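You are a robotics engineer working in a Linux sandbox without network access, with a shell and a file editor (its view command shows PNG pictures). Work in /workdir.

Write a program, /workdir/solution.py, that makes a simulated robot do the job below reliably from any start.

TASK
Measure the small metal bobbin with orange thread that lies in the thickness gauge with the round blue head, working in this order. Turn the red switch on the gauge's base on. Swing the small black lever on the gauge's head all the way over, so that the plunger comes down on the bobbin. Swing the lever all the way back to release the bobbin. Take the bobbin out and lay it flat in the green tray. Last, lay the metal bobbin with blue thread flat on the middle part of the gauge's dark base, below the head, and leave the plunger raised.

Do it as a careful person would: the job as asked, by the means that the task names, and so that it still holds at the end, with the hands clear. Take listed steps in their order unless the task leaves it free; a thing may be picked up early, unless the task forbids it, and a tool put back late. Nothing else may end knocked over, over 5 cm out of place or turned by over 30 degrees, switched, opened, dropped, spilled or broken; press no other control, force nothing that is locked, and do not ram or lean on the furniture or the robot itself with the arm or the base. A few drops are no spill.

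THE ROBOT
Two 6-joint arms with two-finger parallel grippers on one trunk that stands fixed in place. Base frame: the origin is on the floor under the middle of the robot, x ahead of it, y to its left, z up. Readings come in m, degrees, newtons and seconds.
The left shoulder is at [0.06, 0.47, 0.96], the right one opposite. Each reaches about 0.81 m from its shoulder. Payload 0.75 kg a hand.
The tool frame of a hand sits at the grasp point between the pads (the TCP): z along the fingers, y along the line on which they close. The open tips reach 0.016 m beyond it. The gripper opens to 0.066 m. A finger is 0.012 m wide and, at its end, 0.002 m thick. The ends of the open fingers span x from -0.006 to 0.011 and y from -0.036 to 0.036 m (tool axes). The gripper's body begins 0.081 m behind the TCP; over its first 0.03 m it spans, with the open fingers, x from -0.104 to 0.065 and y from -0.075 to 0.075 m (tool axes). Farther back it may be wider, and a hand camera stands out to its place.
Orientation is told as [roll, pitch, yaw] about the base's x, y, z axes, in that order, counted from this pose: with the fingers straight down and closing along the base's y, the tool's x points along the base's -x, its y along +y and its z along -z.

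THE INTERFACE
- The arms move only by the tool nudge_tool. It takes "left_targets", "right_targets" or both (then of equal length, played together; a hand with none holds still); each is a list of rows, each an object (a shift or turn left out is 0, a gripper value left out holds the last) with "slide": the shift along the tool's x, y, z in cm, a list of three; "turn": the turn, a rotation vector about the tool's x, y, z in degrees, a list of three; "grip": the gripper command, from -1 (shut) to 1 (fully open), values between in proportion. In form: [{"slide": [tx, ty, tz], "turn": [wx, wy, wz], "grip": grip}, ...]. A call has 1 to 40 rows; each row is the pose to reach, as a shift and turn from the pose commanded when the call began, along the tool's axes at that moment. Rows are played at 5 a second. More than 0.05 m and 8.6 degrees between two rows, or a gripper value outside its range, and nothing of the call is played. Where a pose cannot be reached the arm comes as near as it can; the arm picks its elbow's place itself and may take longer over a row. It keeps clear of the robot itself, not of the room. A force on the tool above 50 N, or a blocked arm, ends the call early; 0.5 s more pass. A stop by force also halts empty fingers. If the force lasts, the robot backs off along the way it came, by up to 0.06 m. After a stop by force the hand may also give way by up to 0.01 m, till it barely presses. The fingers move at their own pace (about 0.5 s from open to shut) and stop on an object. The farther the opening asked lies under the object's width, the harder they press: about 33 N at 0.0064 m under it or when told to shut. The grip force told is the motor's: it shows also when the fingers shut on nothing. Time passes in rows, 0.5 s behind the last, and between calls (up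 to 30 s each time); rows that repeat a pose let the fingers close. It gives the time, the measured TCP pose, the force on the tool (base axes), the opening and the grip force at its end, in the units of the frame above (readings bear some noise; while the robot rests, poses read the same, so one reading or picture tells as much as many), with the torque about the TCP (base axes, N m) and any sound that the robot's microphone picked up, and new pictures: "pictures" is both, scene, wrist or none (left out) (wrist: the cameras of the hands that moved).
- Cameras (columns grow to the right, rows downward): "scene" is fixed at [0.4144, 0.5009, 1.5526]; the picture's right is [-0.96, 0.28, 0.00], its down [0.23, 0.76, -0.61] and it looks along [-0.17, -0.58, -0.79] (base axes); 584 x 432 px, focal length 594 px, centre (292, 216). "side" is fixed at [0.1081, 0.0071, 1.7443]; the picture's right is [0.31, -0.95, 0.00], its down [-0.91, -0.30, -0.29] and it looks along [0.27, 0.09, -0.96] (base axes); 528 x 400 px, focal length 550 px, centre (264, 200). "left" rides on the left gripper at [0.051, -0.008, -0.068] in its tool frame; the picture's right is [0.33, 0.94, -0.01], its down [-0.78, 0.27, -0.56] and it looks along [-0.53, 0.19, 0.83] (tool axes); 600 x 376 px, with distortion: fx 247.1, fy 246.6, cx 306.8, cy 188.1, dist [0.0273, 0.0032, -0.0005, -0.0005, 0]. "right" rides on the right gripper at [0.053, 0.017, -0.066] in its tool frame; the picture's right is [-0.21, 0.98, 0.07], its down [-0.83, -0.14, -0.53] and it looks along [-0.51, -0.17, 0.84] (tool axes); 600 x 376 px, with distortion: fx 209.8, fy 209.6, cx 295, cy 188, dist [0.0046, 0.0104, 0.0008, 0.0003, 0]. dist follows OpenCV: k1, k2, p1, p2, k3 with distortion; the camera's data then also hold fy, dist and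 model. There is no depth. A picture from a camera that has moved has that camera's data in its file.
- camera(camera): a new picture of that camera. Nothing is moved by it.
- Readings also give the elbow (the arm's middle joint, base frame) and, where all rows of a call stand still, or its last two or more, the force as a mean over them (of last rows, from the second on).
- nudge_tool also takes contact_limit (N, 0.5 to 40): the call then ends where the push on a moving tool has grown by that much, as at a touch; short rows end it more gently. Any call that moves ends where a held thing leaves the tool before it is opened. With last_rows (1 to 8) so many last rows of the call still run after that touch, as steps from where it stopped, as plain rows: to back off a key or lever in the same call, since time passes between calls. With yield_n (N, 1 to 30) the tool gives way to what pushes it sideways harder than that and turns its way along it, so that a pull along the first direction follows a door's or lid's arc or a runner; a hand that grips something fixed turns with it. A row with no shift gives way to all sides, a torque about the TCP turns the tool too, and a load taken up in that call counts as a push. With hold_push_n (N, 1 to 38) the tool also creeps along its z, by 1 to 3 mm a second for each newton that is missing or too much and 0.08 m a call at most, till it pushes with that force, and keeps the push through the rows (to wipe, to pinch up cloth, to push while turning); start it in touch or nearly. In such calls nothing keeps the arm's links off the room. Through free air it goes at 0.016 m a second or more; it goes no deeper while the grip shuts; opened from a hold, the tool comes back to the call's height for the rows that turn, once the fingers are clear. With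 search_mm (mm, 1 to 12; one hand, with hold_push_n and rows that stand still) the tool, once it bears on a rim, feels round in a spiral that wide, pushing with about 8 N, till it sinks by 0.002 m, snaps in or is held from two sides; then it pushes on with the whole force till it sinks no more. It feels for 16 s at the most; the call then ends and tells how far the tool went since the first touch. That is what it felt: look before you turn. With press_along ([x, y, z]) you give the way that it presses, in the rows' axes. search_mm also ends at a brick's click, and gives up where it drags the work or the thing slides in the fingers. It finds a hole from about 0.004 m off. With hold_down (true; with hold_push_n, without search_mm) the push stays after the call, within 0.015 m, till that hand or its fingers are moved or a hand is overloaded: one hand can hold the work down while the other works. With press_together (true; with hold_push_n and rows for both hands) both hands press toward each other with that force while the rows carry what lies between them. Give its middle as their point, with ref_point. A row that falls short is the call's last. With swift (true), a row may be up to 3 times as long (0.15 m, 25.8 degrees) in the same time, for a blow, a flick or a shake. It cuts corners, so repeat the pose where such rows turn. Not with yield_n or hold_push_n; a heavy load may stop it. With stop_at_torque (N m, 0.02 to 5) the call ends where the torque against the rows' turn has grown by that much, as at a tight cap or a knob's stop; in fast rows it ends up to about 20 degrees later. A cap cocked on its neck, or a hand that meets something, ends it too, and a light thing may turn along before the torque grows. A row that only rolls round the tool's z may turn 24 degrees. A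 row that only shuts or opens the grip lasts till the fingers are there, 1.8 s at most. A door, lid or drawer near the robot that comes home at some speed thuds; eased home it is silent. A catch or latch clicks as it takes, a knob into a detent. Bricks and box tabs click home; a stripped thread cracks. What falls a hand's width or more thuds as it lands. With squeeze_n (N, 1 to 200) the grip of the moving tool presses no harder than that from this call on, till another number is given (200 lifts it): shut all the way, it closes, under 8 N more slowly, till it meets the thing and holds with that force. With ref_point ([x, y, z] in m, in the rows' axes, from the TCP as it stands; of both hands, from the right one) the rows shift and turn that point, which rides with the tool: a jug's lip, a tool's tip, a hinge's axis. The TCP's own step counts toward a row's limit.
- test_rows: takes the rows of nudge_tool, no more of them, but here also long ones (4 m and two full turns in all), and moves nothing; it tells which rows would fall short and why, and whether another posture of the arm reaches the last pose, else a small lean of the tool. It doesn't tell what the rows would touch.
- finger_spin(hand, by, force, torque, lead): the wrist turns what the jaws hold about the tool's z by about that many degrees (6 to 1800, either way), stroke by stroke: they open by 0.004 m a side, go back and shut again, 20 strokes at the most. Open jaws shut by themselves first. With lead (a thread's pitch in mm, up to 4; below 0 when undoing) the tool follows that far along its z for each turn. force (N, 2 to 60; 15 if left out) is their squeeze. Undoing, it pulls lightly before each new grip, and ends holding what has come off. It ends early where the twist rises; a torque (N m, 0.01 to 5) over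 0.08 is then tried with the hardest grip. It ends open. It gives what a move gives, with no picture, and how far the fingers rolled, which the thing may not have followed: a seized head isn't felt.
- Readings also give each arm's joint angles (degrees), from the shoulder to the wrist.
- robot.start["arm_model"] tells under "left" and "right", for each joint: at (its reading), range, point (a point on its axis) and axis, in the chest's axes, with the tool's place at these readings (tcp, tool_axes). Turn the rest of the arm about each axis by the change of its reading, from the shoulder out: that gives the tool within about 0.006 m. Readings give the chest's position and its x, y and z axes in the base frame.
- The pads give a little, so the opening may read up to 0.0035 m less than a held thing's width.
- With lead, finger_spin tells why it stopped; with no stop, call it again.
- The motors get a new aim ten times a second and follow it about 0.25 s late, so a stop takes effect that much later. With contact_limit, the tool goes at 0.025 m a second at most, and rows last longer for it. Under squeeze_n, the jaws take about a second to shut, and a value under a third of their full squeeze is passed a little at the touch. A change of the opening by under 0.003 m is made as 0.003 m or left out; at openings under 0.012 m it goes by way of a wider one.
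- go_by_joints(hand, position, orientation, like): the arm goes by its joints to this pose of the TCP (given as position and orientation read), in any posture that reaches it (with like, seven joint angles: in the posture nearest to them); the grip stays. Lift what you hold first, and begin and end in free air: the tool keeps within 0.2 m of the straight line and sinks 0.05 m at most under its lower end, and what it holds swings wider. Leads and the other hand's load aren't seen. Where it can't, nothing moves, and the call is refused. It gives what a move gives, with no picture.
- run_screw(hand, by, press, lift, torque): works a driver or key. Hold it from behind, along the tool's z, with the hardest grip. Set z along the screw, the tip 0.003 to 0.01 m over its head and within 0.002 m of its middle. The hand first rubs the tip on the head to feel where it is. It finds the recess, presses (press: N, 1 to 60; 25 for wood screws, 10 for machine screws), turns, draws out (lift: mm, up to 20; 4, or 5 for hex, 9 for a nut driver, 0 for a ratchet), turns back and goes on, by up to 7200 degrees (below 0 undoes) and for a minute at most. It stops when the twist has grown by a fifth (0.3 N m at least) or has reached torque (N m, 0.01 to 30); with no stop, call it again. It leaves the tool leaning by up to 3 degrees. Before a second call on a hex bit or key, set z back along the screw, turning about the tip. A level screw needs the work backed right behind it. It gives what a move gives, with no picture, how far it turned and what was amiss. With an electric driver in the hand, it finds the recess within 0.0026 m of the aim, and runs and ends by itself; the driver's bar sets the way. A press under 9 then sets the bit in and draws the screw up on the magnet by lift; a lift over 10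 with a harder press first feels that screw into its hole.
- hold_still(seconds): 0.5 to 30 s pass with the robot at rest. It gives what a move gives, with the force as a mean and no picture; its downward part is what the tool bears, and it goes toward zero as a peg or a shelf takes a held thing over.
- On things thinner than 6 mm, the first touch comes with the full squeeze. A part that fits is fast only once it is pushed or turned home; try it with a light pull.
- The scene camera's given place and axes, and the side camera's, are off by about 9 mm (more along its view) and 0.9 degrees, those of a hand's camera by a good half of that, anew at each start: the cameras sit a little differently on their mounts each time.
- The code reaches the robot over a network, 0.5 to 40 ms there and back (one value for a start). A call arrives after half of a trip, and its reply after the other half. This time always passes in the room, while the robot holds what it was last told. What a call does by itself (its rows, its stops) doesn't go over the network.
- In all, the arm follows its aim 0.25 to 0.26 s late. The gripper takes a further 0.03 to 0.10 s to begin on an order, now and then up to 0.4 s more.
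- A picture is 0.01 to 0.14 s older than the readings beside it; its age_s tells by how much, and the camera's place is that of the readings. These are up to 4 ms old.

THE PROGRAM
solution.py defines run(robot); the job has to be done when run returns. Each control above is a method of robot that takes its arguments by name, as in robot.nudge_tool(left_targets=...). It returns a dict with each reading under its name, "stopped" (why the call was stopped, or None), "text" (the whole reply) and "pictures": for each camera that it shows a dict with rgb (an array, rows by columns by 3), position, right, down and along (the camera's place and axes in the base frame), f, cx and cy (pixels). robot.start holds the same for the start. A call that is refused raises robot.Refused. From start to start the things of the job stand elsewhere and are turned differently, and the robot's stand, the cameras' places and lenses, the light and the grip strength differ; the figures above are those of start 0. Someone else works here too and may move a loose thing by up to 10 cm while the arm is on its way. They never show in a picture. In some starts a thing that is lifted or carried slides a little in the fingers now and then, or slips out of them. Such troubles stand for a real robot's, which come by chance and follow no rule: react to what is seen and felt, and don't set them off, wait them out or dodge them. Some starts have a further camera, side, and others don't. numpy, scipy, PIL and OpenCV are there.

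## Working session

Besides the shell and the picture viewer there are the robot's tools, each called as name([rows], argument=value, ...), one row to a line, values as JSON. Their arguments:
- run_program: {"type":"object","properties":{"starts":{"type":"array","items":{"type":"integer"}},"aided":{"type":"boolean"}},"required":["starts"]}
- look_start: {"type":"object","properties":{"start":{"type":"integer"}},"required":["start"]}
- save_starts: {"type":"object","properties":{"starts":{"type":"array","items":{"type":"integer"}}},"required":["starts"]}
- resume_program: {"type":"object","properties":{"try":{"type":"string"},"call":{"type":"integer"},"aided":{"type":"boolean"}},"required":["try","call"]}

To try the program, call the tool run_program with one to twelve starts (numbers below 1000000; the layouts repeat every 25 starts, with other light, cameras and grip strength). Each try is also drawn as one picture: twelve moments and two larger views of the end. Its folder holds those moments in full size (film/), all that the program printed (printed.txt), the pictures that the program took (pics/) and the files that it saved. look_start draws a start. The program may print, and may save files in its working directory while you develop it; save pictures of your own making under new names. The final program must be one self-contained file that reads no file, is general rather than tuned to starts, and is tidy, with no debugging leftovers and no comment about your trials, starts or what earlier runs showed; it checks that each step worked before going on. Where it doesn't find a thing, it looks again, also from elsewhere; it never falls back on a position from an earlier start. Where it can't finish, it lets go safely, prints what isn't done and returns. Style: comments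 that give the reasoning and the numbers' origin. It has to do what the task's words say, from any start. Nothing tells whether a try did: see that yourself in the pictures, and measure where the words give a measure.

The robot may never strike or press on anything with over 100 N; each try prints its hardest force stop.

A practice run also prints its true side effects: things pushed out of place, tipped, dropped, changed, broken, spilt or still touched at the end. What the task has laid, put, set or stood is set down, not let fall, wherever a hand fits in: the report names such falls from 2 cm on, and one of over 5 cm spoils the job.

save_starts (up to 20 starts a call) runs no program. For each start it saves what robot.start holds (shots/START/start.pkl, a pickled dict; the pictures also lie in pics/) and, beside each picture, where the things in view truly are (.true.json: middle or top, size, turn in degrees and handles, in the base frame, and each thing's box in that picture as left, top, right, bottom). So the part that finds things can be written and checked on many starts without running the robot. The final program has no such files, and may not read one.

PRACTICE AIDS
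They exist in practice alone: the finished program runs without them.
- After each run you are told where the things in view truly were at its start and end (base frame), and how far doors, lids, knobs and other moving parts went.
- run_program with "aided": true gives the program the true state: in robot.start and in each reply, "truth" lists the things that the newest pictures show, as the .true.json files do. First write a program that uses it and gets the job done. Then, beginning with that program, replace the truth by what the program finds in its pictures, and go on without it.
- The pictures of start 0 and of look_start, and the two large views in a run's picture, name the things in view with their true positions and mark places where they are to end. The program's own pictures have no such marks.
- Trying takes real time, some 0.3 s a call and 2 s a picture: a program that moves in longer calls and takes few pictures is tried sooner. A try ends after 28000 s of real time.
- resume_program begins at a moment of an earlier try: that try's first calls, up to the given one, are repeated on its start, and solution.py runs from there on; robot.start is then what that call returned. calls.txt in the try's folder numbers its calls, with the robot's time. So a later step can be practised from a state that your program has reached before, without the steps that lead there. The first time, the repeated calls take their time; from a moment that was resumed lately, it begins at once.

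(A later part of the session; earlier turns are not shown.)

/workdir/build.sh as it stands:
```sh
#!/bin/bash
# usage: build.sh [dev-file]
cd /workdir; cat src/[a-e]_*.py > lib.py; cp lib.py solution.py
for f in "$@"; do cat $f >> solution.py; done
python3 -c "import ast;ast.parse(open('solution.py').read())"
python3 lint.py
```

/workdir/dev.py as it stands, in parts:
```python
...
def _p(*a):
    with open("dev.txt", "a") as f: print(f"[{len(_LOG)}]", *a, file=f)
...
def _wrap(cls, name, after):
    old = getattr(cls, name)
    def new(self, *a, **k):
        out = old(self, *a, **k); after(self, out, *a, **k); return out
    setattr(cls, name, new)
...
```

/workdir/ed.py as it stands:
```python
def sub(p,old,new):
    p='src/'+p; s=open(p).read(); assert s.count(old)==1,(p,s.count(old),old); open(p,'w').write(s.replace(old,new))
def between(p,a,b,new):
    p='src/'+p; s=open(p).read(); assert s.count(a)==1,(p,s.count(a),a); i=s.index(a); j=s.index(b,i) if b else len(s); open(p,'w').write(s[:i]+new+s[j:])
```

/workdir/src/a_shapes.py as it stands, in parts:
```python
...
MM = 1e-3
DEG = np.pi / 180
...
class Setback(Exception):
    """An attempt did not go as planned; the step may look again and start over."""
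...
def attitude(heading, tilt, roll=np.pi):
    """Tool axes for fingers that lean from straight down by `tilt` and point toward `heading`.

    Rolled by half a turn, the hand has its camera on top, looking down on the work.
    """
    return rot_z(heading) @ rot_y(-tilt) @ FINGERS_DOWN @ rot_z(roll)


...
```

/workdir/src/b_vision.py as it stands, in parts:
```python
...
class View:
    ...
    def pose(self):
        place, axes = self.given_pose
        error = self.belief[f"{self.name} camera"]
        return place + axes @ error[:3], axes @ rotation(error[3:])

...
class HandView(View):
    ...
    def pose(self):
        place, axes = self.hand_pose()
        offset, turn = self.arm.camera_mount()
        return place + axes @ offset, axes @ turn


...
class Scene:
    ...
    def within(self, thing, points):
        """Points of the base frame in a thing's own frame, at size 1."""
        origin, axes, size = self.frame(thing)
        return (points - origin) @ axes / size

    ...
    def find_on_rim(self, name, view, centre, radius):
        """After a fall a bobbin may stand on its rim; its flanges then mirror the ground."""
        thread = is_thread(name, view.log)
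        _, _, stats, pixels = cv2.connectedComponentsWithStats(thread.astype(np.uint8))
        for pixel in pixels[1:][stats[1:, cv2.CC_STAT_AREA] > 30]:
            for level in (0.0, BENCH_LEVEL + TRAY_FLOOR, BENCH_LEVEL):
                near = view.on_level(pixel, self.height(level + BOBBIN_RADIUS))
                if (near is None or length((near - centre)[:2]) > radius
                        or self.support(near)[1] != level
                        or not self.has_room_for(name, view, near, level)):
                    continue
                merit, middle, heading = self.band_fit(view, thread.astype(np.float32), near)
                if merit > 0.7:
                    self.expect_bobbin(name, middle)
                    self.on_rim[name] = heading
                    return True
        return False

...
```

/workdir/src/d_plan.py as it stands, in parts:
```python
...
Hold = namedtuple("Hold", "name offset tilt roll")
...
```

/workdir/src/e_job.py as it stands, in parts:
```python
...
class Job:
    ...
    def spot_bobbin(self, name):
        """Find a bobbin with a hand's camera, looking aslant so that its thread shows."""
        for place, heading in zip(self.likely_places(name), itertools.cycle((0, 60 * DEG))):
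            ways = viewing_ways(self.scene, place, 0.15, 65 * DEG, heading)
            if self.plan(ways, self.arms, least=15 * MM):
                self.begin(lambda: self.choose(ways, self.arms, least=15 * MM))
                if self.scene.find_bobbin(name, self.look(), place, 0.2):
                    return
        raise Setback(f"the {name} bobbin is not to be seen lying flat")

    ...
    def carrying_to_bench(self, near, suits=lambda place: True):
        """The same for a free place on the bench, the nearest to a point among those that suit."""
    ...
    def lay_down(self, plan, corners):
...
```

```bash
cd /workdir && export OMP_NUM_THREADS=1 && python3 - <<'E'
from ed import *
sub("src/b_vision.py","                if merit > 0.7:\n","                if merit > 0.53:  # the level band of a flat bobbin fits less than half\n")
sub("src/e_job.py",'bobbin is not to be seen lying flat','bobbin is not in sight')
E
cat > dev_rim.py <<'E'
Job.work_control = lambda *a: None
_todo = {"orange", "blue"}
_pick = Job.pick_up
def _pick2(j, name, *a):
    _pick(j, name, *a)
    if name in _todo:
        _todo.discard(name); h = j.hold
        tilt, roll = np.pi / 2 - h.tilt, np.pi - h.roll
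        j.hold = Hold(name, h.offset + attitude(0, tilt, roll).T @ (0, 0, -5.7 * MM), tilt, roll)
        global MOST_TIPPED
        MOST_TIPPED = 8 * DEG
        try: c = j.carrying_to_bench(j.arm.pose()[0])
        finally: MOST_TIPPED = 33 * DEG
        _p("FAULT stand", name); j.lay_down(*c)
        raise Setback("stood on rim")
Job.pick_up = _pick2
_wrap(Scene, "band_fit", lambda s, o, v, t, n: _p("band", round(float(o[0]), 2), s.within("gauge", o[1]) / MM, round((o[2] - s.heading) / DEG)))
E
./build.sh dev.py dev_rim.py
```

```text
unused [] long []Traceback (most recent call last):
  File "<stdin>", line 2, in <module>
  File "/workdir/ed.py", line 2, in sub
    p='src/'+p; s=open(p).read(); assert s.count(old)==1,(p,s.count(old),old); open(p,'w').write(s.replace(old,new))
                  ~~~~^^^
FileNotFoundError: [Errno 2] No such file or directory: 'src/src/b_vision.py'
```

run_program(starts=[300,301,303,304,306,307], aided=true)

```text
start 300: the program ran to its end; ended at 1441 s after 333 calls; force stops 0; side effects: none; picture: runs/018_start300/film.png
truly, at the start (base frame, m): thickness gauge power switch middle [0.421, -0.008, 0.775], turned to 0.0 degrees (shut 0.0, open 90.0); thickness gauge lift lever middle [0.432, 0.072, 0.913], turned to 70.0 degrees (shut 0.0, open 70.0); bobbin middle [0.44, 0.038, 0.768], turned -175.0 degrees; green work tray top [0.496, -0.172, 0.74], turned 1.0 degrees; bobbin middle [0.33, 0.174, 0.74], turned -54.0 degrees; thickness gauge anvil top [0.44, 0.038, 0.764], turned -85.0 degrees; thickness gauge plunger middle [0.44, 0.031, 0.819], slid to 0.0183 (shut 0.0, open 0.019); thickness gauge middle [0.463, 0.033, 0.842], turned -85.0 degrees; work tray middle [0.496, -0.172, 0.754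], turned 1.0 degrees
truly, at the end (base frame, m): thickness gauge power switch middle [0.421, -0.008, 0.775], turned to 0.0 degrees (shut 0.0, open 90.0); thickness gauge lift lever middle [0.432, 0.072, 0.913], turned to 70.0 degrees (shut 0.0, open 70.0); bobbin middle [0.347, 0.022, 0.746], turned -70.0 degrees; green work tray top [0.496, -0.172, 0.74], turned 1.0 degrees; bobbin middle [0.33, 0.174, 0.74], turned -54.0 degrees; thickness gauge anvil top [0.44, 0.038, 0.764], turned -85.0 degrees
truly, parts that move: thickness gauge power switch turns from 0 (shut) to 90 (open) degrees: 0 at the start, 0 to 0 on the way, 0 at the end; thickness gauge lift lever turns from 0 (shut) to 70 (open) degrees: 70 at the start, 70 to 70 on the way, 70 at the end; thickness gauge plunger slides from 0 (shut) to 19 (open) mm: 18.3 at the start, 18.3 to 18.3 on the way, 18.3 at the end; multimeter range dial turns from 0 (shut) to 120 (open) degrees: 0 at the start, 0 to 0 on the way, 0 at the end; needles drawer slides from 0 (shut) to 303 (open) mm: 0 at the start, 0 to 0 on the way, 0 at the end; cooling fan rotor turns from 0 (shut) to 360 (open) degrees: 0 at the start, 0 to 0 on the way, 0 at the end; snap press lever turns from 0 (shut) to 55 (open) degrees: -0 at the start, -0 to -0 on the way, -0 at the end; snap press ram slides from 0 (shut) to 28 (open) mm: -0 at the start, -0 to -0 on the way, -0 at the end
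Starting the step over: the orange bobbin is not to be seen lying flat.
Starting the step over: the orange bobbin is not to be seen lying flat.
Starting the step over: the orange bobbin is not to be seen lying flat.
Starting the step over: the orange bobbin is not to be seen lying flat.
Starting the step over: the orange bobbin is not to be seen lying flat.
Starting the step over: the orange bobbin is not to be seen lying flat.
Starting the step over: the orange bobbin is not to be seen lying flat.
Starting the step over: the orange bobbin is gone from its place.
Not done: lay the orange bobbin in the tray; lay the blue bobbin on the gauge

start 301: the program ran to its end; ended at 336 s after 128 calls; force stops 0; side effects: none; picture: runs/018_start301/film.png
truly, at the start (base frame, m): thickness gauge power switch middle [0.443, -0.251, 0.871], turned to 0.0 degrees (shut 0.0, open 90.0); thickness gauge lift lever middle [0.47, -0.165, 1.025], turned to 70.0 degrees (shut 0.0, open 70.0); bobbin middle [0.473, -0.204, 0.864], turned 175.0 degrees; green work tray top [0.414, -0.534, 0.832], turned 66.0 degrees; bobbin middle [0.42, -0.034, 0.833], turned 13.0 degrees; thickness gauge anvil top [0.473, -0.204, 0.859], turned -95.0 degrees; thickness gauge plunger middle [0.472, -0.212, 0.921], slid to 0.0204 (shut 0.0, open 0.022); thickness gauge middle [0.498, -0.214, 0.947], turned -95.0 degrees
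truly, at the end (base frame, m): thickness gauge power switch middle [0.444, -0.251, 0.871], turned to 0.0 degrees (shut 0.0, open 90.0); thickness gauge lift lever middle [0.47, -0.165, 1.025], turned to 70.0 degrees (shut 0.0, open 70.0); bobbin middle [0.4, -0.568, 0.837], turned 113.0 degrees; green work tray top [0.414, -0.534, 0.832], turned 66.0 degrees; bobbin middle [0.47, -0.211, 0.864], turned 7.0 degrees; thickness gauge anvil top [0.473, -0.204, 0.859], turned -95.0 degrees; work tray middle [0.414, -0.534, 0.849], turned 66.0 degrees; thickness gauge plunger middle [0.473, -0.212, 0.92], slid to 0.02 (shut 0.0, open 0.022)
truly, parts that move: thickness gauge power switch turns from 0 (shut) to 90 (open) degrees: 0 at the start, 0 to 0 on the way, 0 at the end; thickness gauge lift lever turns from 0 (shut) to 70 (open) degrees: 70 at the start, 70 to 70 on the way, 70 at the end; thickness gauge plunger slides from 0 (shut) to 22 (open) mm: 20.4 at the start, 19.8 to 20.4 on the way, 20 at the end; multimeter range dial turns from 0 (shut) to 120 (open) degrees: 0 at the start, 0 to 0 on the way, 0 at the end; needles drawer slides from 0 (shut) to 337 (open) mm: 0 at the start, 0 to 0 on the way, 0 at the end; cooling fan rotor turns from 0 (shut) to 360 (open) degrees: -0 at the start, -0 to -0 on the way, -0 at the end
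Starting the step over: stood on rim.
Starting the step over: stood on rim.
Done.

start 303: the program ran to its end; ended at 1105 s after 293 calls; force stops 0; side effects: bobbin doesn't lie flat; picture: runs/018_start303/film.png
truly, at the start (base frame, m): thickness gauge power switch middle [0.468, -0.162, 0.784], turned to 0.0 degrees (shut 0.0, open 90.0); thickness gauge lift lever middle [0.54, -0.126, 0.923], turned to 70.0 degrees (shut 0.0, open 70.0); bobbin middle [0.517, -0.152, 0.777], turned 130.0 degrees; green work tray top [0.356, -0.263, 0.749], turned 26.0 degrees; bobbin middle [0.54, -0.03, 0.749], turned -63.0 degrees; thickness gauge anvil top [0.517, -0.152, 0.773], turned -140.0 degrees; thickness gauge plunger middle [0.511, -0.156, 0.829], slid to 0.0184 (shut 0.0, open 0.02); work tray middle [0.356, -0.263, 0.764], turned 26.0 degrees; thickness gauge middle [0.526, -0.174, 0.852], turned -140.0 degrees
truly, at the end (base frame, m): thickness gauge power switch middle [0.468, -0.162, 0.784], turned to 0.9 degrees (shut 0.0, open 90.0); thickness gauge lift lever middle [0.54, -0.126, 0.923], turned to 70.0 degrees (shut 0.0, open 70.0); bobbin middle [0.453, -0.084, 0.755], turned -125.0 degrees; green work tray top [0.356, -0.263, 0.749], turned 26.0 degrees; bobbin middle [0.54, -0.03, 0.749], turned -63.0 degrees; thickness gauge anvil top [0.517, -0.152, 0.773], turned -140.0 degrees; cooling fan rotor middle [0.283, -0.595, 0.758], turned to -0.0 degrees (shut 0.0, open 360.0); cooling fan middle [0.283, -0.595, 0.757], turned -133.0 degrees; cartridge fuse middle [0.372, -0.484, 0.754], turned -140.0 degrees; cartridge fuse middle [0.384, -0.498, 0.754], turned -140.0 degrees; fuse tray middle [0.384, -0.498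, 0.752], turned -140.0 degrees; cartridge fuse middle [0.396, -0.512, 0.754], turned -140.0 degrees
truly, parts that move: thickness gauge power switch turns from 0 (shut) to 90 (open) degrees: 0 at the start, 0 to 0.9 on the way, 0.9 at the end; thickness gauge lift lever turns from 0 (shut) to 70 (open) degrees: 70 at the start, 70 to 70 on the way, 70 at the end; thickness gauge plunger slides from 0 (shut) to 20 (open) mm: 18.4 at the start, 18.3 to 18.4 on the way, 18.3 at the end; cooling fan rotor turns from 0 (shut) to 360 (open) degrees: -0 at the start, -0 to -0 on the way, -0 at the end; multimeter range dial turns from 0 (shut) to 120 (open) degrees: 0 at the start, 0 to 0 on the way, 0 at the end; needles drawer slides from 0 (shut) to 305 (open) mm: 0 at the start, 0 to 0 on the way, 0 at the end; fuses drawer slides from 0 (shut) to 305 (open) mm: 0 at the start, 0 to 0 on the way, 0 at the end; bobbins drawer slides from 0 (shut) to 305 (open) mm: 0 at the start, 0 to 0 on the way, 0 at the end
Starting the step over: the orange bobbin is not to be seen lying flat.
Starting the step over: the orange bobbin is not to be seen lying flat.
Starting the step over: the orange bobbin is not to be seen lying flat.
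Starting the step over: the orange bobbin is not to be seen lying flat.
Starting the step over: the orange bobbin is not to be seen lying flat.
Starting the step over: the orange bobbin is not to be seen lying flat.
Starting the step over: the orange bobbin is not to be seen lying flat.
Starting the step over: the orange bobbin is not to be seen lying flat.
Not done: lay the orange bobbin in the tray; lay the blue bobbin on the gauge

start 304: the program ran to its end; ended at 668 s after 206 calls; force stops 0; side effects: none; picture: runs/018_start304/film.png
truly, at the start (base frame, m): thickness gauge power switch middle [0.341, 0.024, 0.782], turned to 0.0 degrees (shut 0.0, open 90.0); thickness gauge lift lever middle [0.359, 0.103, 0.922], turned to 70.0 degrees (shut 0.0, open 70.0); bobbin middle [0.365, 0.069, 0.775], turned 179.0 degrees; green work tray top [0.376, -0.186, 0.746], turned 173.0 degrees; bobbin middle [0.245, 0.134, 0.747], turned -89.0 degrees; thickness gauge anvil top [0.365, 0.069, 0.771], turned -91.0 degrees; thickness gauge plunger middle [0.364, 0.061, 0.827], slid to 0.0185 (shut 0.0, open 0.02); thickness gauge middle [0.388, 0.061, 0.85], turned -91.0 degrees; work tray middle [0.376, -0.186, 0.761], turned 173.0 degrees; multimeter range dial middle [0.576, -0.138, 0.782], turned to 0.0 degrees (shut 0.0, open 120.0); needle plate middle [0.547, 0.021, 0.745], turned -111.0 degrees
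truly, at the end (base frame, m): thickness gauge power switch middle [0.352, 0.023, 0.782], turned to 0.0 degrees (shut 0.0, open 90.0); thickness gauge lift lever middle [0.371, 0.103, 0.922], turned to 70.0 degrees (shut 0.0, open 70.0); bobbin middle [0.376, -0.184, 0.751], turned 84.0 degrees; green work tray top [0.376, -0.186, 0.746], turned 173.0 degrees; bobbin middle [0.362, 0.063, 0.775], turned 63.0 degrees; thickness gauge anvil top [0.376, 0.068, 0.771], turned -91.0 degrees
truly, parts that move: thickness gauge power switch turns from 0 (shut) to 90 (open) degrees: 0 at the start, 0 to 0 on the way, 0 at the end; thickness gauge lift lever turns from 0 (shut) to 70 (open) degrees: 70 at the start, 70 to 70 on the way, 70 at the end; thickness gauge plunger slides from 0 (shut) to 20 (open) mm: 18.5 at the start, 16.8 to 18.5 on the way, 17.4 at the end; multimeter range dial turns from 0 (shut) to 120 (open) degrees: 0 at the start, 0 to 0 on the way, 0 at the end; snap press lever turns from 0 (shut) to 55 (open) degrees: -0 at the start, -0 to -0 on the way, -0 at the end; snap press ram slides from 0 (shut) to 29 (open) mm: -0 at the start, -0 to -0 on the way, -0 at the end; fuses drawer slides from 0 (shut) to 307 (open) mm: 0 at the start, 0 to 0 on the way, 0 at the end; cooling fan rotor turns from 0 (shut) to 360 (open) degrees: -0 at the start, -0 to -0 on the way, -0 at the end
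Starting the step over: stood on rim.
Starting the step over: stood on rim.
Done.

start 306: the program ran to its end; ended at 1032 s after 287 calls; force stops 0; side effects: none; picture: runs/018_start306/film.png
truly, at the start (base frame, m): thickness gauge power switch middle [0.53, -0.011, 0.878], turned to 0.0 degrees (shut 0.0, open 90.0); thickness gauge lift lever middle [0.544, 0.079, 1.035], turned to 70.0 degrees (shut 0.0, open 70.0); bobbin middle [0.553, 0.041, 0.871], turned -176.0 degrees; green work tray top [0.508, -0.22, 0.839], turned 108.0 degrees; bobbin middle [0.415, 0.167, 0.84], turned 21.0 degrees; thickness gauge anvil top [0.553, 0.041, 0.866], turned -86.0 degrees
truly, at the end (base frame, m): thickness gauge power switch middle [0.53, -0.011, 0.878], turned to 0.0 degrees (shut 0.0, open 90.0); thickness gauge lift lever middle [0.544, 0.079, 1.035], turned to 70.0 degrees (shut 0.0, open 70.0); bobbin middle [0.474, -0.231, 0.844], turned 128.0 degrees; green work tray top [0.508, -0.22, 0.839], turned 108.0 degrees; bobbin middle [0.551, 0.034, 0.871], turned -160.0 degrees; thickness gauge anvil top [0.553, 0.041, 0.866], turned -86.0 degrees
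truly, parts that move: thickness gauge power switch turns from 0 (shut) to 90 (open) degrees: 0 at the start, 0 to 0 on the way, 0 at the end; thickness gauge lift lever turns from 0 (shut) to 70 (open) degrees: 70 at the start, 70 to 70 on the way, 70 at the end; thickness gauge plunger slides from 0 (shut) to 22 (open) mm: 20.7 at the start, 20.7 to 20.7 on the way, 20.7 at the end; multimeter range dial turns from 0 (shut) to 120 (open) degrees: 0 at the start, 0 to 0 on the way, 0 at the end; needles drawer slides from 0 (shut) to 343 (open) mm: 0 at the start, 0 to 0 on the way, 0 at the end; fuses drawer slides from 0 (shut) to 343 (open) mm: 0 at the start, 0 to 0 on the way, 0 at the end; bobbins drawer slides from 0 (shut) to 343 (open) mm: 0 at the start, 0 to 0 on the way, 0 at the end; presser feet drawer slides from 0 (shut) to 343 (open) mm: 0 at the start, 0 to 0 on the way, 0 at the end
Starting the step over: stood on rim.
Starting the step over: the blue bobbin is not to be seen lying flat.
Starting the step over: the blue bobbin is not to be seen lying flat.
Done.

start 307: the program ran to its end; ended at 1833 s after 394 calls; force stops 0; side effects: none; picture: runs/018_start307/film.png
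truly, at the start (base frame, m): thickness gauge power switch middle [0.383, -0.014, 0.779], turned to 0.0 degrees (shut 0.0, open 90.0); thickness gauge lift lever middle [0.407, 0.063, 0.918], turned to 70.0 degrees (shut 0.0, open 70.0); bobbin middle [0.41, 0.029, 0.772], turned 176.0 degrees; green work tray top [0.371, -0.229, 0.744], turned -40.0 degrees; bobbin middle [0.339, 0.111, 0.744], turned -106.0 degrees; thickness gauge anvil top [0.41, 0.029, 0.768], turned -94.0 degrees; thickness gauge plunger middle [0.409, 0.021, 0.824], slid to 0.0184 (shut 0.0, open 0.02); thickness gauge middle [0.433, 0.02, 0.847], turned -94.0 degrees; work tray middle [0.371, -0.229, 0.759], turned -40.0 degrees
truly, at the end (base frame, m): thickness gauge power switch middle [0.383, -0.014, 0.779], turned to 0.0 degrees (shut 0.0, open 90.0); thickness gauge lift lever middle [0.407, 0.063, 0.918], turned to 70.0 degrees (shut 0.0, open 70.0); bobbin middle [0.318, 0.03, 0.75], turned -4.0 degrees; green work tray top [0.371, -0.229, 0.744], turned -40.0 degrees; bobbin middle [0.339, 0.111, 0.744], turned -106.0 degrees; thickness gauge anvil top [0.41, 0.029, 0.768], turned -94.0 degrees
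truly, parts that move: thickness gauge power switch turns from 0 (shut) to 90 (open) degrees: 0 at the start, 0 to 0 on the way, 0 at the end; thickness gauge lift lever turns from 0 (shut) to 70 (open) degrees: 70 at the start, 70 to 70 on the way, 70 at the end; thickness gauge plunger slides from 0 (shut) to 20 (open) mm: 18.4 at the start, 18.3 to 18.4 on the way, 18.3 at the end; snap press lever turns from 0 (shut) to 55 (open) degrees: -0 at the start, -0 to -0 on the way, -0 at the end; multimeter range dial turns from 0 (shut) to 120 (open) degrees: -0 at the start, -0 to -0 on the way, -0 at the end; fuses drawer slides from 0 (shut) to 305 (open) mm: 0 at the start, 0 to 0 on the way, 0 at the end; cooling fan rotor turns from 0 (shut) to 360 (open) degrees: 0 at the start, 0 to 0 on the way, 0 at the end; boards drawer slides from 0 (shut) to 305 (open) mm: 0 at the start, 0 to 0 on the way, 0 at the end
Starting the step over: the orange bobbin is not to be seen lying flat.
Starting the step over: the orange bobbin is not to be seen lying flat.
Starting the step over: the orange bobbin is not to be seen lying flat.
Starting the step over: the orange bobbin is not to be seen lying flat.
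Starting the step over: the orange bobbin is not to be seen lying flat.
Starting the step over: the orange bobbin is not to be seen lying flat.
Starting the step over: the orange bobbin is not to be seen lying flat.
Starting the step over: the orange bobbin is not to be seen lying flat.
Not done: lay the orange bobbin in the tray; lay the blue bobbin on the gauge
```

```bash
cd /workdir && for s in 300 301 303 304 306 307; do echo == $s; grep -E "band|FAULT|bobbin (orange|blue) [0-9.]+ \(" runs/018_start$s/dev.txt | cut -c1-90 | head -24; done
```

```text
== 300
[19] bobbin blue 0.2 (array([-106.1,  163.6,  -25.4]), 'blue')
[23] bobbin orange 0.2 (array([-0.2,  8.3,  4.6]), 'orange')
[25] bobbin orange 0.025 (array([-0.5,  8.3,  4.6]), 'orange')
[27] bobbin orange 0.025 (array([-0.1,  8.2,  4.6]), 'orange')
[33] FAULT stand orange
[44] band 0.37 [-100.4    1.5  -19.7] 25
[47] band 0.49 [-26.8 -41.6  10.3] 169
[47] band 0.55 [-103.9   -0.7  -19.7] 31
[54] band 0.53 [-21.3 -33.7  10.3] 151
[54] band 0.55 [-105.3    0.9  -19.7] 43
[59] band 0.51 [-27.  -42.4  10.3] 163
[59] band 0.52 [-106.8   -0.3  -19.7] 43
[61] band 0.54 [-102.3    2.3  -19.7] 13
[64] band 0.5 [-106.6   -1.6  -19.7] 43
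[83] band 0.47 [-23.1 -39.5  10.3] 157
[83] band 0.53 [-105.2    1.6  -19.7] 43
[92] band 0.53 [-21.1 -33.3  10.3] 157
[92] band 0.56 [-105.3    0.8  -19.7] 43
[100] band 0.35 [-28.6 -57.9  10.3] 31
[100] band 0.41 [ -15.3 -100.4  -19.7] 37
[100] band 0.64 [-101.5   -2.3  -19.7] 19
[102] band 0.58 [-99.4  -2.3 -19.7] 31
[107] band 0.5 [-107.3   -1.3  -19.7] 43
[119] band 0.47 [-23.6 -39.8  10.3] 157
== 301
[16] bobbin blue 0.2 (array([-64.6, 168.2, -25.4]), 'blue')
[18] bobbin orange 0.2 (array([-0.1,  8.1,  4.6]), 'orange')
[20] bobbin orange 0.025 (array([-1. ,  8.1,  4.6]), 'orange')
[22] bobbin orange 0.025 (array([0.1, 8.2, 4.6]), 'orange')
[30] FAULT stand orange
[41] band 0.16 [-94.6  -0.1 -19.7] 35
[43] band 0.73 [-98.8   1.7 -19.7] 5
[43] bobbin orange 0.2 (array([-98.8,   1.7, -19.7]), None)
[48] band 0.78 [-99.2   0.3 -19.7] 179
[48] bobbin orange 0.025 (array([-99.2,   0.3, -19.7]), None)
[50] band 0.77 [-99.3   0.3 -19.7] 179
[50] bobbin orange 0.025 (array([-99.3,   0.3, -19.7]), None)
[73] bobbin orange 0.025 (array([ -42.6, -349.2,  -21.4]), 'orange')
[76] bobbin blue 0.025 (array([-65.3, 167.2, -25.4]), 'blue')
[78] bobbin blue 0.025 (array([-65.7, 166.9, -25.4]), None)
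[85] FAULT stand blue
[96] band 0.14 [-39.2 147.5 -19.7] 47
[99] band 0.73 [-49.5 148.7 -19.7] 5
[99] bobbin blue 0.2 (array([-49.5, 148.7, -19.7]), None)
[104] band 0.8 [-48.4 147.6 -19.7] 179
[104] bobbin blue 0.025 (array([-48.4, 147.6, -19.7]), None)
[106] band 0.8 [-50.  149.2 -19.7] 5
[106] bobbin blue 0.025 (array([-50. , 149.2, -19.7]), None)
[126] bobbin blue 0.025 (array([-2.2,  0.8,  4.6]), 'blue')
== 303
[22] bobbin blue 0.2 (array([-85.7, 111.3, -25.4]), 'blue')
[24] bobbin orange 0.2 (array([0.1, 7.8, 4.6]), 'orange')
[36] bobbin orange 0.025 (array([-1. ,  8.2,  4.6]), 'orange')
[38] bobbin orange 0.025 (array([-0.2,  8.1,  4.6]), 'orange')
[49] FAULT stand orange
[60] band 0.4 [-98.4   1.3 -19.7] 195
[66] band 0.48 [-19.8 -48.4  10.3] 57
[66] band 0.65 [ 56.6 -79.8 -19.7] 63
[66] band 0.35 [-34.7 -41.7  10.3] 69
[66] band 0.4 [-104.5    1.1  -19.7] 171
[73] band 0.44 [-20.1 -38.5  10.3] 135
[73] band 0.4 [-21.1 -37.6  10.3] 141
[73] band 0.42 [-23.1 -37.4  10.3] 147
[75] band 0.44 [-21.6 -47.   10.3] 63
[75] band 0.53 [ 35.3 -80.1 -19.7] 57
[75] band 0.44 [-103.1    1.   -19.7] 177
[79] band 0.43 [-24.1 -45.7  10.3] 63
[79] band 0.41 [-102.9    1.   -19.7] 177
[83] band 0.42 [-24.7 -42.3  10.3] 99
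[83] band 0.46 [-102.3    2.1  -19.7] 219
[93] band 0.46 [-19.  -47.1  10.3] 63
[93] band 0.57 [ 57.9 -78.7 -19.7] 75
[93] band 0.4 [-98.5   0.3 -19.7] 189
[102] band 0.55 [-23.6 -49.2  10.3] 219
== 304
[17] bobbin blue 0.2 (array([-128.8,   76.1,  -25.4]), 'blue')
[19] bobbin orange 0.2 (array([-0. ,  8.1,  4.6]), 'orange')
[23] bobbin orange 0.025 (array([0.2, 8.1, 4.6]), 'orange')
[25] bobbin orange 0.025 (array([0.4, 8. , 4.6]), 'orange')
[32] FAULT stand orange
[44] bobbin orange 0.025 (array([ 11.8, 157.8, -25.4]), None)
[47] band 0.83 [  1.6 154.9 -19.7] 19
[47] bobbin orange 0.025 (array([  1.6, 154.9, -19.7]), None)
[49] band 0.81 [  1.  156.5 -19.7] 19
[49] bobbin orange 0.025 (array([  1. , 156.5, -19.7]), None)
[75] bobbin orange 0.025 (array([-97.3,  -1.3, -25.4]), 'orange')
[89] bobbin orange 0.025 (array([-96.4,  -3.7, -25.4]), None)
[91] bobbin orange 0.025 (array([-96.9,  -3. , -25.4]), None)
[117] bobbin orange 0.025 (array([  17.4, -261. ,  -21.4]), None)
[122] bobbin blue 0.025 (array([-127.8,   76.4,  -25.4]), 'blue')
[124] bobbin blue 0.025 (array([-138.6,   89.5,  -25.4]), None)
[135] FAULT stand blue
[150] band 0.12 [-80.1  78.  -19.7] 43
[153] band 0.69 [-79.7  86.2 -19.7] 91
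[165] band 0.63 [-80.1  87.6 -19.7] 91
[169] band 0.67 [-82.1  87.5 -19.7] 91
[171] band 0.73 [-81.2  87.9 -19.7] 97
[171] bobbin blue 0.2 (array([-81.2,  87.9, -19.7]), None)
[175] band 0.72 [-82.8  86.7 -19.7] 91
== 306
[16] bobbin blue 0.2 (array([-122.5,  138.7,  -25.4]), 'blue')
[18] bobbin orange 0.2 (array([-0.3,  8. ,  4.6]), 'orange')
[27] bobbin orange 0.025 (array([-1.1,  8.2,  4.6]), 'orange')
[29] bobbin orange 0.025 (array([-0.1,  8.1,  4.6]), 'orange')
[35] FAULT stand orange
[47] band 0.39 [-97.2  -4.8 -19.7] 2
[49] band 0.63 [-99.2  -2.9 -19.7] 14
[56] band 0.66 [-100.5   -2.3  -19.7] 26
[65] band 0.25 [-27.5 -49.1  10.3] 104
[65] band 0.31 [-30.4 -98.8 -19.7] 86
[69] band 0.7 [-98.5  -3.  -19.7] 14
[73] band 0.7 [-98.6  -4.2 -19.7] 14
[78] band 0.71 [-99.1  -3.6 -19.7] 8
[78] bobbin orange 0.2 (array([-99.1,  -3.6, -19.7]), None)
[83] band 0.81 [-99.7  -1.9 -19.7] 20
[83] bobbin orange 0.025 (array([-99.7,  -1.9, -19.7]), None)
[85] band 0.84 [-99.6  -3.6 -19.7] 14
[85] bobbin orange 0.025 (array([-99.6,  -3.6, -19.7]), None)
[104] bobbin orange 0.025 (array([ -99.2, -102. ,  -25.4]), 'orange')
[111] bobbin orange 0.025 (array([ -98.7, -101.4,  -25.4]), 'orange')
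[113] bobbin orange 0.025 (array([ -98.5, -101.4,  -25.4]), 'orange')
[139] bobbin orange 0.025 (array([ -93.7, -246. ,  -21.4]), None)
[142] bobbin blue 0.025 (array([-122.1,  138.7,  -25.4]), 'blue')
[144] bobbin blue 0.025 (array([-122.4,  138.2,  -25.4]), 'blue')
== 307
[18] bobbin blue 0.2 (array([-81.5,  92.5, -25.4]), 'blue')
[22] bobbin orange 0.2 (array([-0. ,  8.2,  4.6]), 'orange')
[35] bobbin orange 0.025 (array([0.1, 8. , 4.6]), 'orange')
[37] bobbin orange 0.025 (array([-0.1,  8.1,  4.6]), 'orange')
[45] FAULT stand orange
[65] band 0.39 [-100.3    4.1  -19.7] 95
[73] band 0.33 [-97.7   4.8 -19.7] 89
[73] band 0.33 [-99.1  -0.5 -19.7] 101
[184] band 0.39 [-100.2    4.   -19.7] 95
[192] band 0.31 [-97.7  -0.9 -19.7] 83
[192] band 0.32 [-97.7  -0.8 -19.7] 95
[229] band 0.42 [-97.    4.2 -19.7] 101
[238] band 0.35 [-95.9   4.5 -19.7] 83
[238] band 0.38 [-96.5   4.4 -19.7] 83
[269] band 0.38 [-99.8  -0.3 -19.7] 89
[277] band 0.33 [-96.3   3.7 -19.7] 83
[277] band 0.34 [-96.8   3.8 -19.7] 83
[312] band 0.4 [-100.2    3.9  -19.7] 95
[321] band 0.34 [-99.4  -0.5 -19.7] 101
[321] band 0.35 [-97.    4.4 -19.7] 83
[325] band 0.4 [-100.1    3.6  -19.7] 95
[341] band 0.31 [-17.  -47.9  10.3] 83
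```

```bash
cd /workdir && cat t_x.py; cat ov.py; grep -v "^\[[0-9]*\]   swing" runs/018_start304/dev.txt | cut -c1-170 | tail -62
```

```text
from replay import *
old=Scene.band_fit
M=[]
def bf(s,*a):
    r=old(s,*a); M.append(round(float(r[0]),2)); return r
Scene.band_fit=bf
for run,P in (('017_start301',(0.441,-0.287,0.839)),('017_start315',(0.371,-0.304,0.837))):
  n=0
  for i,j,v,rep in stored(run):
    if i<40: continue
    p=v.project(np.array([P]))[0]
    if v.shows(p,20) and n<7:
        n+=1; M.clear(); r=j.scene.find_bobbin('orange',v,np.array(P),0.2); print(run,i,r,M,r and (j.scene.frame('orange')[0]-P)*1000,r and j.scene.on_rim.get('orange',np.nan)/DEG)
for run in ('016_start209','016_start213','016_start217','016_start222','016_start204','016_start211'):
  out={}
  for name in ('orange','blue'):
    M.clear()
    for i,j,v,rep in stored(run):
      if name in j.scene.located: j.scene.find_on_rim(name,v,j.scene.frame(name)[0],0.2)
    out[name]=sorted(M)[-4:]
  print(run,out)
from replay import *
ims=[];lab=[]
things=sys.argv[3].split(',')
for i,j,v,rep in stored(sys.argv[1],eval(sys.argv[2])):
    im,info=overlay(j.scene,v,[t for t in things if t=='fingers' or t in j.scene.belief.index],4,len(sys.argv)<=4,25,600); ims.append(im); lab.append(i); print(i,info)
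mont(ims,3,'pics/m1.jpg',lab)
[141]   follow err [ 1.1 -0.5  2.1] 0.4 F [-6.2  7.5  9.1]
[142]   grip 0 18.4 12.3
[143]   follow err [ 1.5 -0.5  2.6] 0.6 F [ 0.  -3.6  5.5]
[144]   follow err [ 0.2 -0.7  1.5] 0.2 F [ 2.6 -2.1  5.5]
[145]   follow err [ 0.6 -0.1  0.4] 0.4 F [ 4.5 -2.4  2.9]
[146]   follow err [ 1.9 -0.6  1.7] 0.6 F [-7.6  5.2  8.6]
[147]   grip 28 28.3 0.0
[149]   grip 66 66.1 0.0
[150] look ['g0.79', 't0.74'] tip [-90.9 147.1  37.4] corr [-0.1 -1.8 -0.4] k 0.9324
[150] band 0.12 [-80.1  78.  -19.7] 43
[150] bobbin blue 0.025 False
[150] PLAN left viewing_ways 2.8 [ 0. 35.] q [ 88.   8. 124. -44.  56. -61.]
[153] look ['g1.00', 't0.95'] tip [-184.3   88.2  106.8] corr [-0.2  0.7  0.1] k 0.9324
[153] band 0.69 [-79.7  86.2 -19.7] 91
[153] bobbin blue 0.2 False
[157] PLAN left viewing_ways 3.4 [-105.   55.] q [ 66.  60.  49.  58.  39. 107.]
[161] look ['g0.00', 't0.83'] tip [-128.5 -309.2   72. ] corr [-0.7  0.3 -0.1] k 0.9328
[161] bobbin blue 0.2 False
[161] PLAN left viewing_ways 3.6 [ 0. 45.] q [ 87.  27.  96. 129. -64. 116.]
[165] look ['g0.97', 't0.96'] tip [-142.6  -35.2  121.6] corr [-0.1  0.5  0.3] k 0.9332
[165] band 0.63 [-80.1  87.6 -19.7] 91
[165] bobbin blue 0.2 False
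[165] PLAN left viewing_ways 4.1 [-60.  65.] q [  8.  29. 137. 121.  58.  17.]
[169] look ['g0.99', 't0.98'] tip [ 57.4 212.7  49.9] corr [ 0.  -0.9  0.1] k 0.9336
[169] band 0.67 [-82.1  87.5 -19.7] 91
[169] bobbin blue 0.2 False
[169] PLAN left viewing_ways 2.8 [-75.  55.] q [ 31.  15. 147. 122.  44.  22.]
[171] look ['g0.98', 't0.00'] tip [-73.5 128.4  60.2] corr [ 0.3  0.4 -0.2] k 0.9336
[171] band 0.73 [-81.2  87.9 -19.7] 97
[171] bobbin blue 0.2 (array([-81.2,  87.9, -19.7]), None)
[171] PRINT Starting the step over: stood on rim.
[171] PLAN left picking_ways 3.6 [-82.9  40.   57.3] q [  33.   12.  142.  -86.  -29. -133.]
[175] look ['g0.98', 't0.00'] tip [-87.1 137.7  40.5] corr [0.5 0.1 0.1] k 0.9338
[175] band 0.72 [-82.8  86.7 -19.7] 91
[175] bobbin blue 0.025 (array([-82.8,  86.7, -19.7]), None)
[176]   follow err [ 1.1 -0.1  1.7] 0.2 F [-6.3  7.2  8. ]
[177] look ['g1.00', 't0.00'] tip [-83.9 103.8   2.6] corr [-0.2  0.1 -0.1] k 0.9338
[177] band 0.71 [-79.5  88.  -19.7] 97
[177] bobbin blue 0.025 (array([-79.5,  88. , -19.7]), None)
[178]   follow err [1.  0.  2.3] 0.2 F [-9.   4.6  6.8]
[179]   follow err [ 0.3 -1.8  2.7] 0.5 F [-6.1  7.7  7.7]
[180]   follow err [ 0.9 -0.6  2.6] 0.4 F [-6.1  7.4  7.8]
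[181]   follow err [-0.5 -0.1  1.2] 0.1 F [ 1.  -0.3  2.8]
[182]   follow err [ 0.8 -1.5  2. ] 0.2 F [-7.5  6.   4.6]
[183]   follow err [ 1.7 -1.5  2.4] 0.6 F [ 1.2 -4.5  5. ]
[184]   follow err [ 1.  -1.7  1.9] 0.4 F [ 4.  -1.8  3.9]
[185]   follow err [-0.4 -0.4  1.6] 0.6 F [ 2.6 -4.5  4.2]
[186]   follow err [0.6 0.  1.1] 0.3 F [-7.5  6.7  8.4]
[187]   grip 0 18.5 12.4
[191] look ['g0.71', 't0.71'] tip [-28.5   0.5  19.4] corr [-0.8  0.5 -0.5] k 0.9343
[192]   follow err [-0.4 -0.5  0.9] 0.3 F [-5.2 11.7  7. ]
[193] look ['g0.72', 't0.62'] tip [-21.4   0.5  12.8] corr [ 0.2 -0.   0. ] k 0.9342
[194]   follow err [-1.8 -2.1  0.3] 0.4 F [-7.4 12.5  6.8]
[195]   grip 0 18.5 12.6
[196]   follow err [ 0.8  1.4 -0.8] 0.7 F [ 0.2 -0.3  4.4]
[197]   follow err [-0.   0.7 -0.6] 0.2 F [ 4.5 -9.3 -9.4]
[198]   follow err [0.3 0.3 1.9] 0.4 F [-4.3 12.6  6.7]
[199]   grip 28 28.6 0.0
[201]   grip 30 28.6 0.1
[202] look ['g0.22', 'g0.63', 't0.80'] tip [-41.8   1.9  26.1] corr [-12.9   0.4   0.1] k 0.9341
[202] bobbin blue 0.025 (array([-16.5,   2.3,   4.6]), 'blue')
[206] PRINT Done.
```

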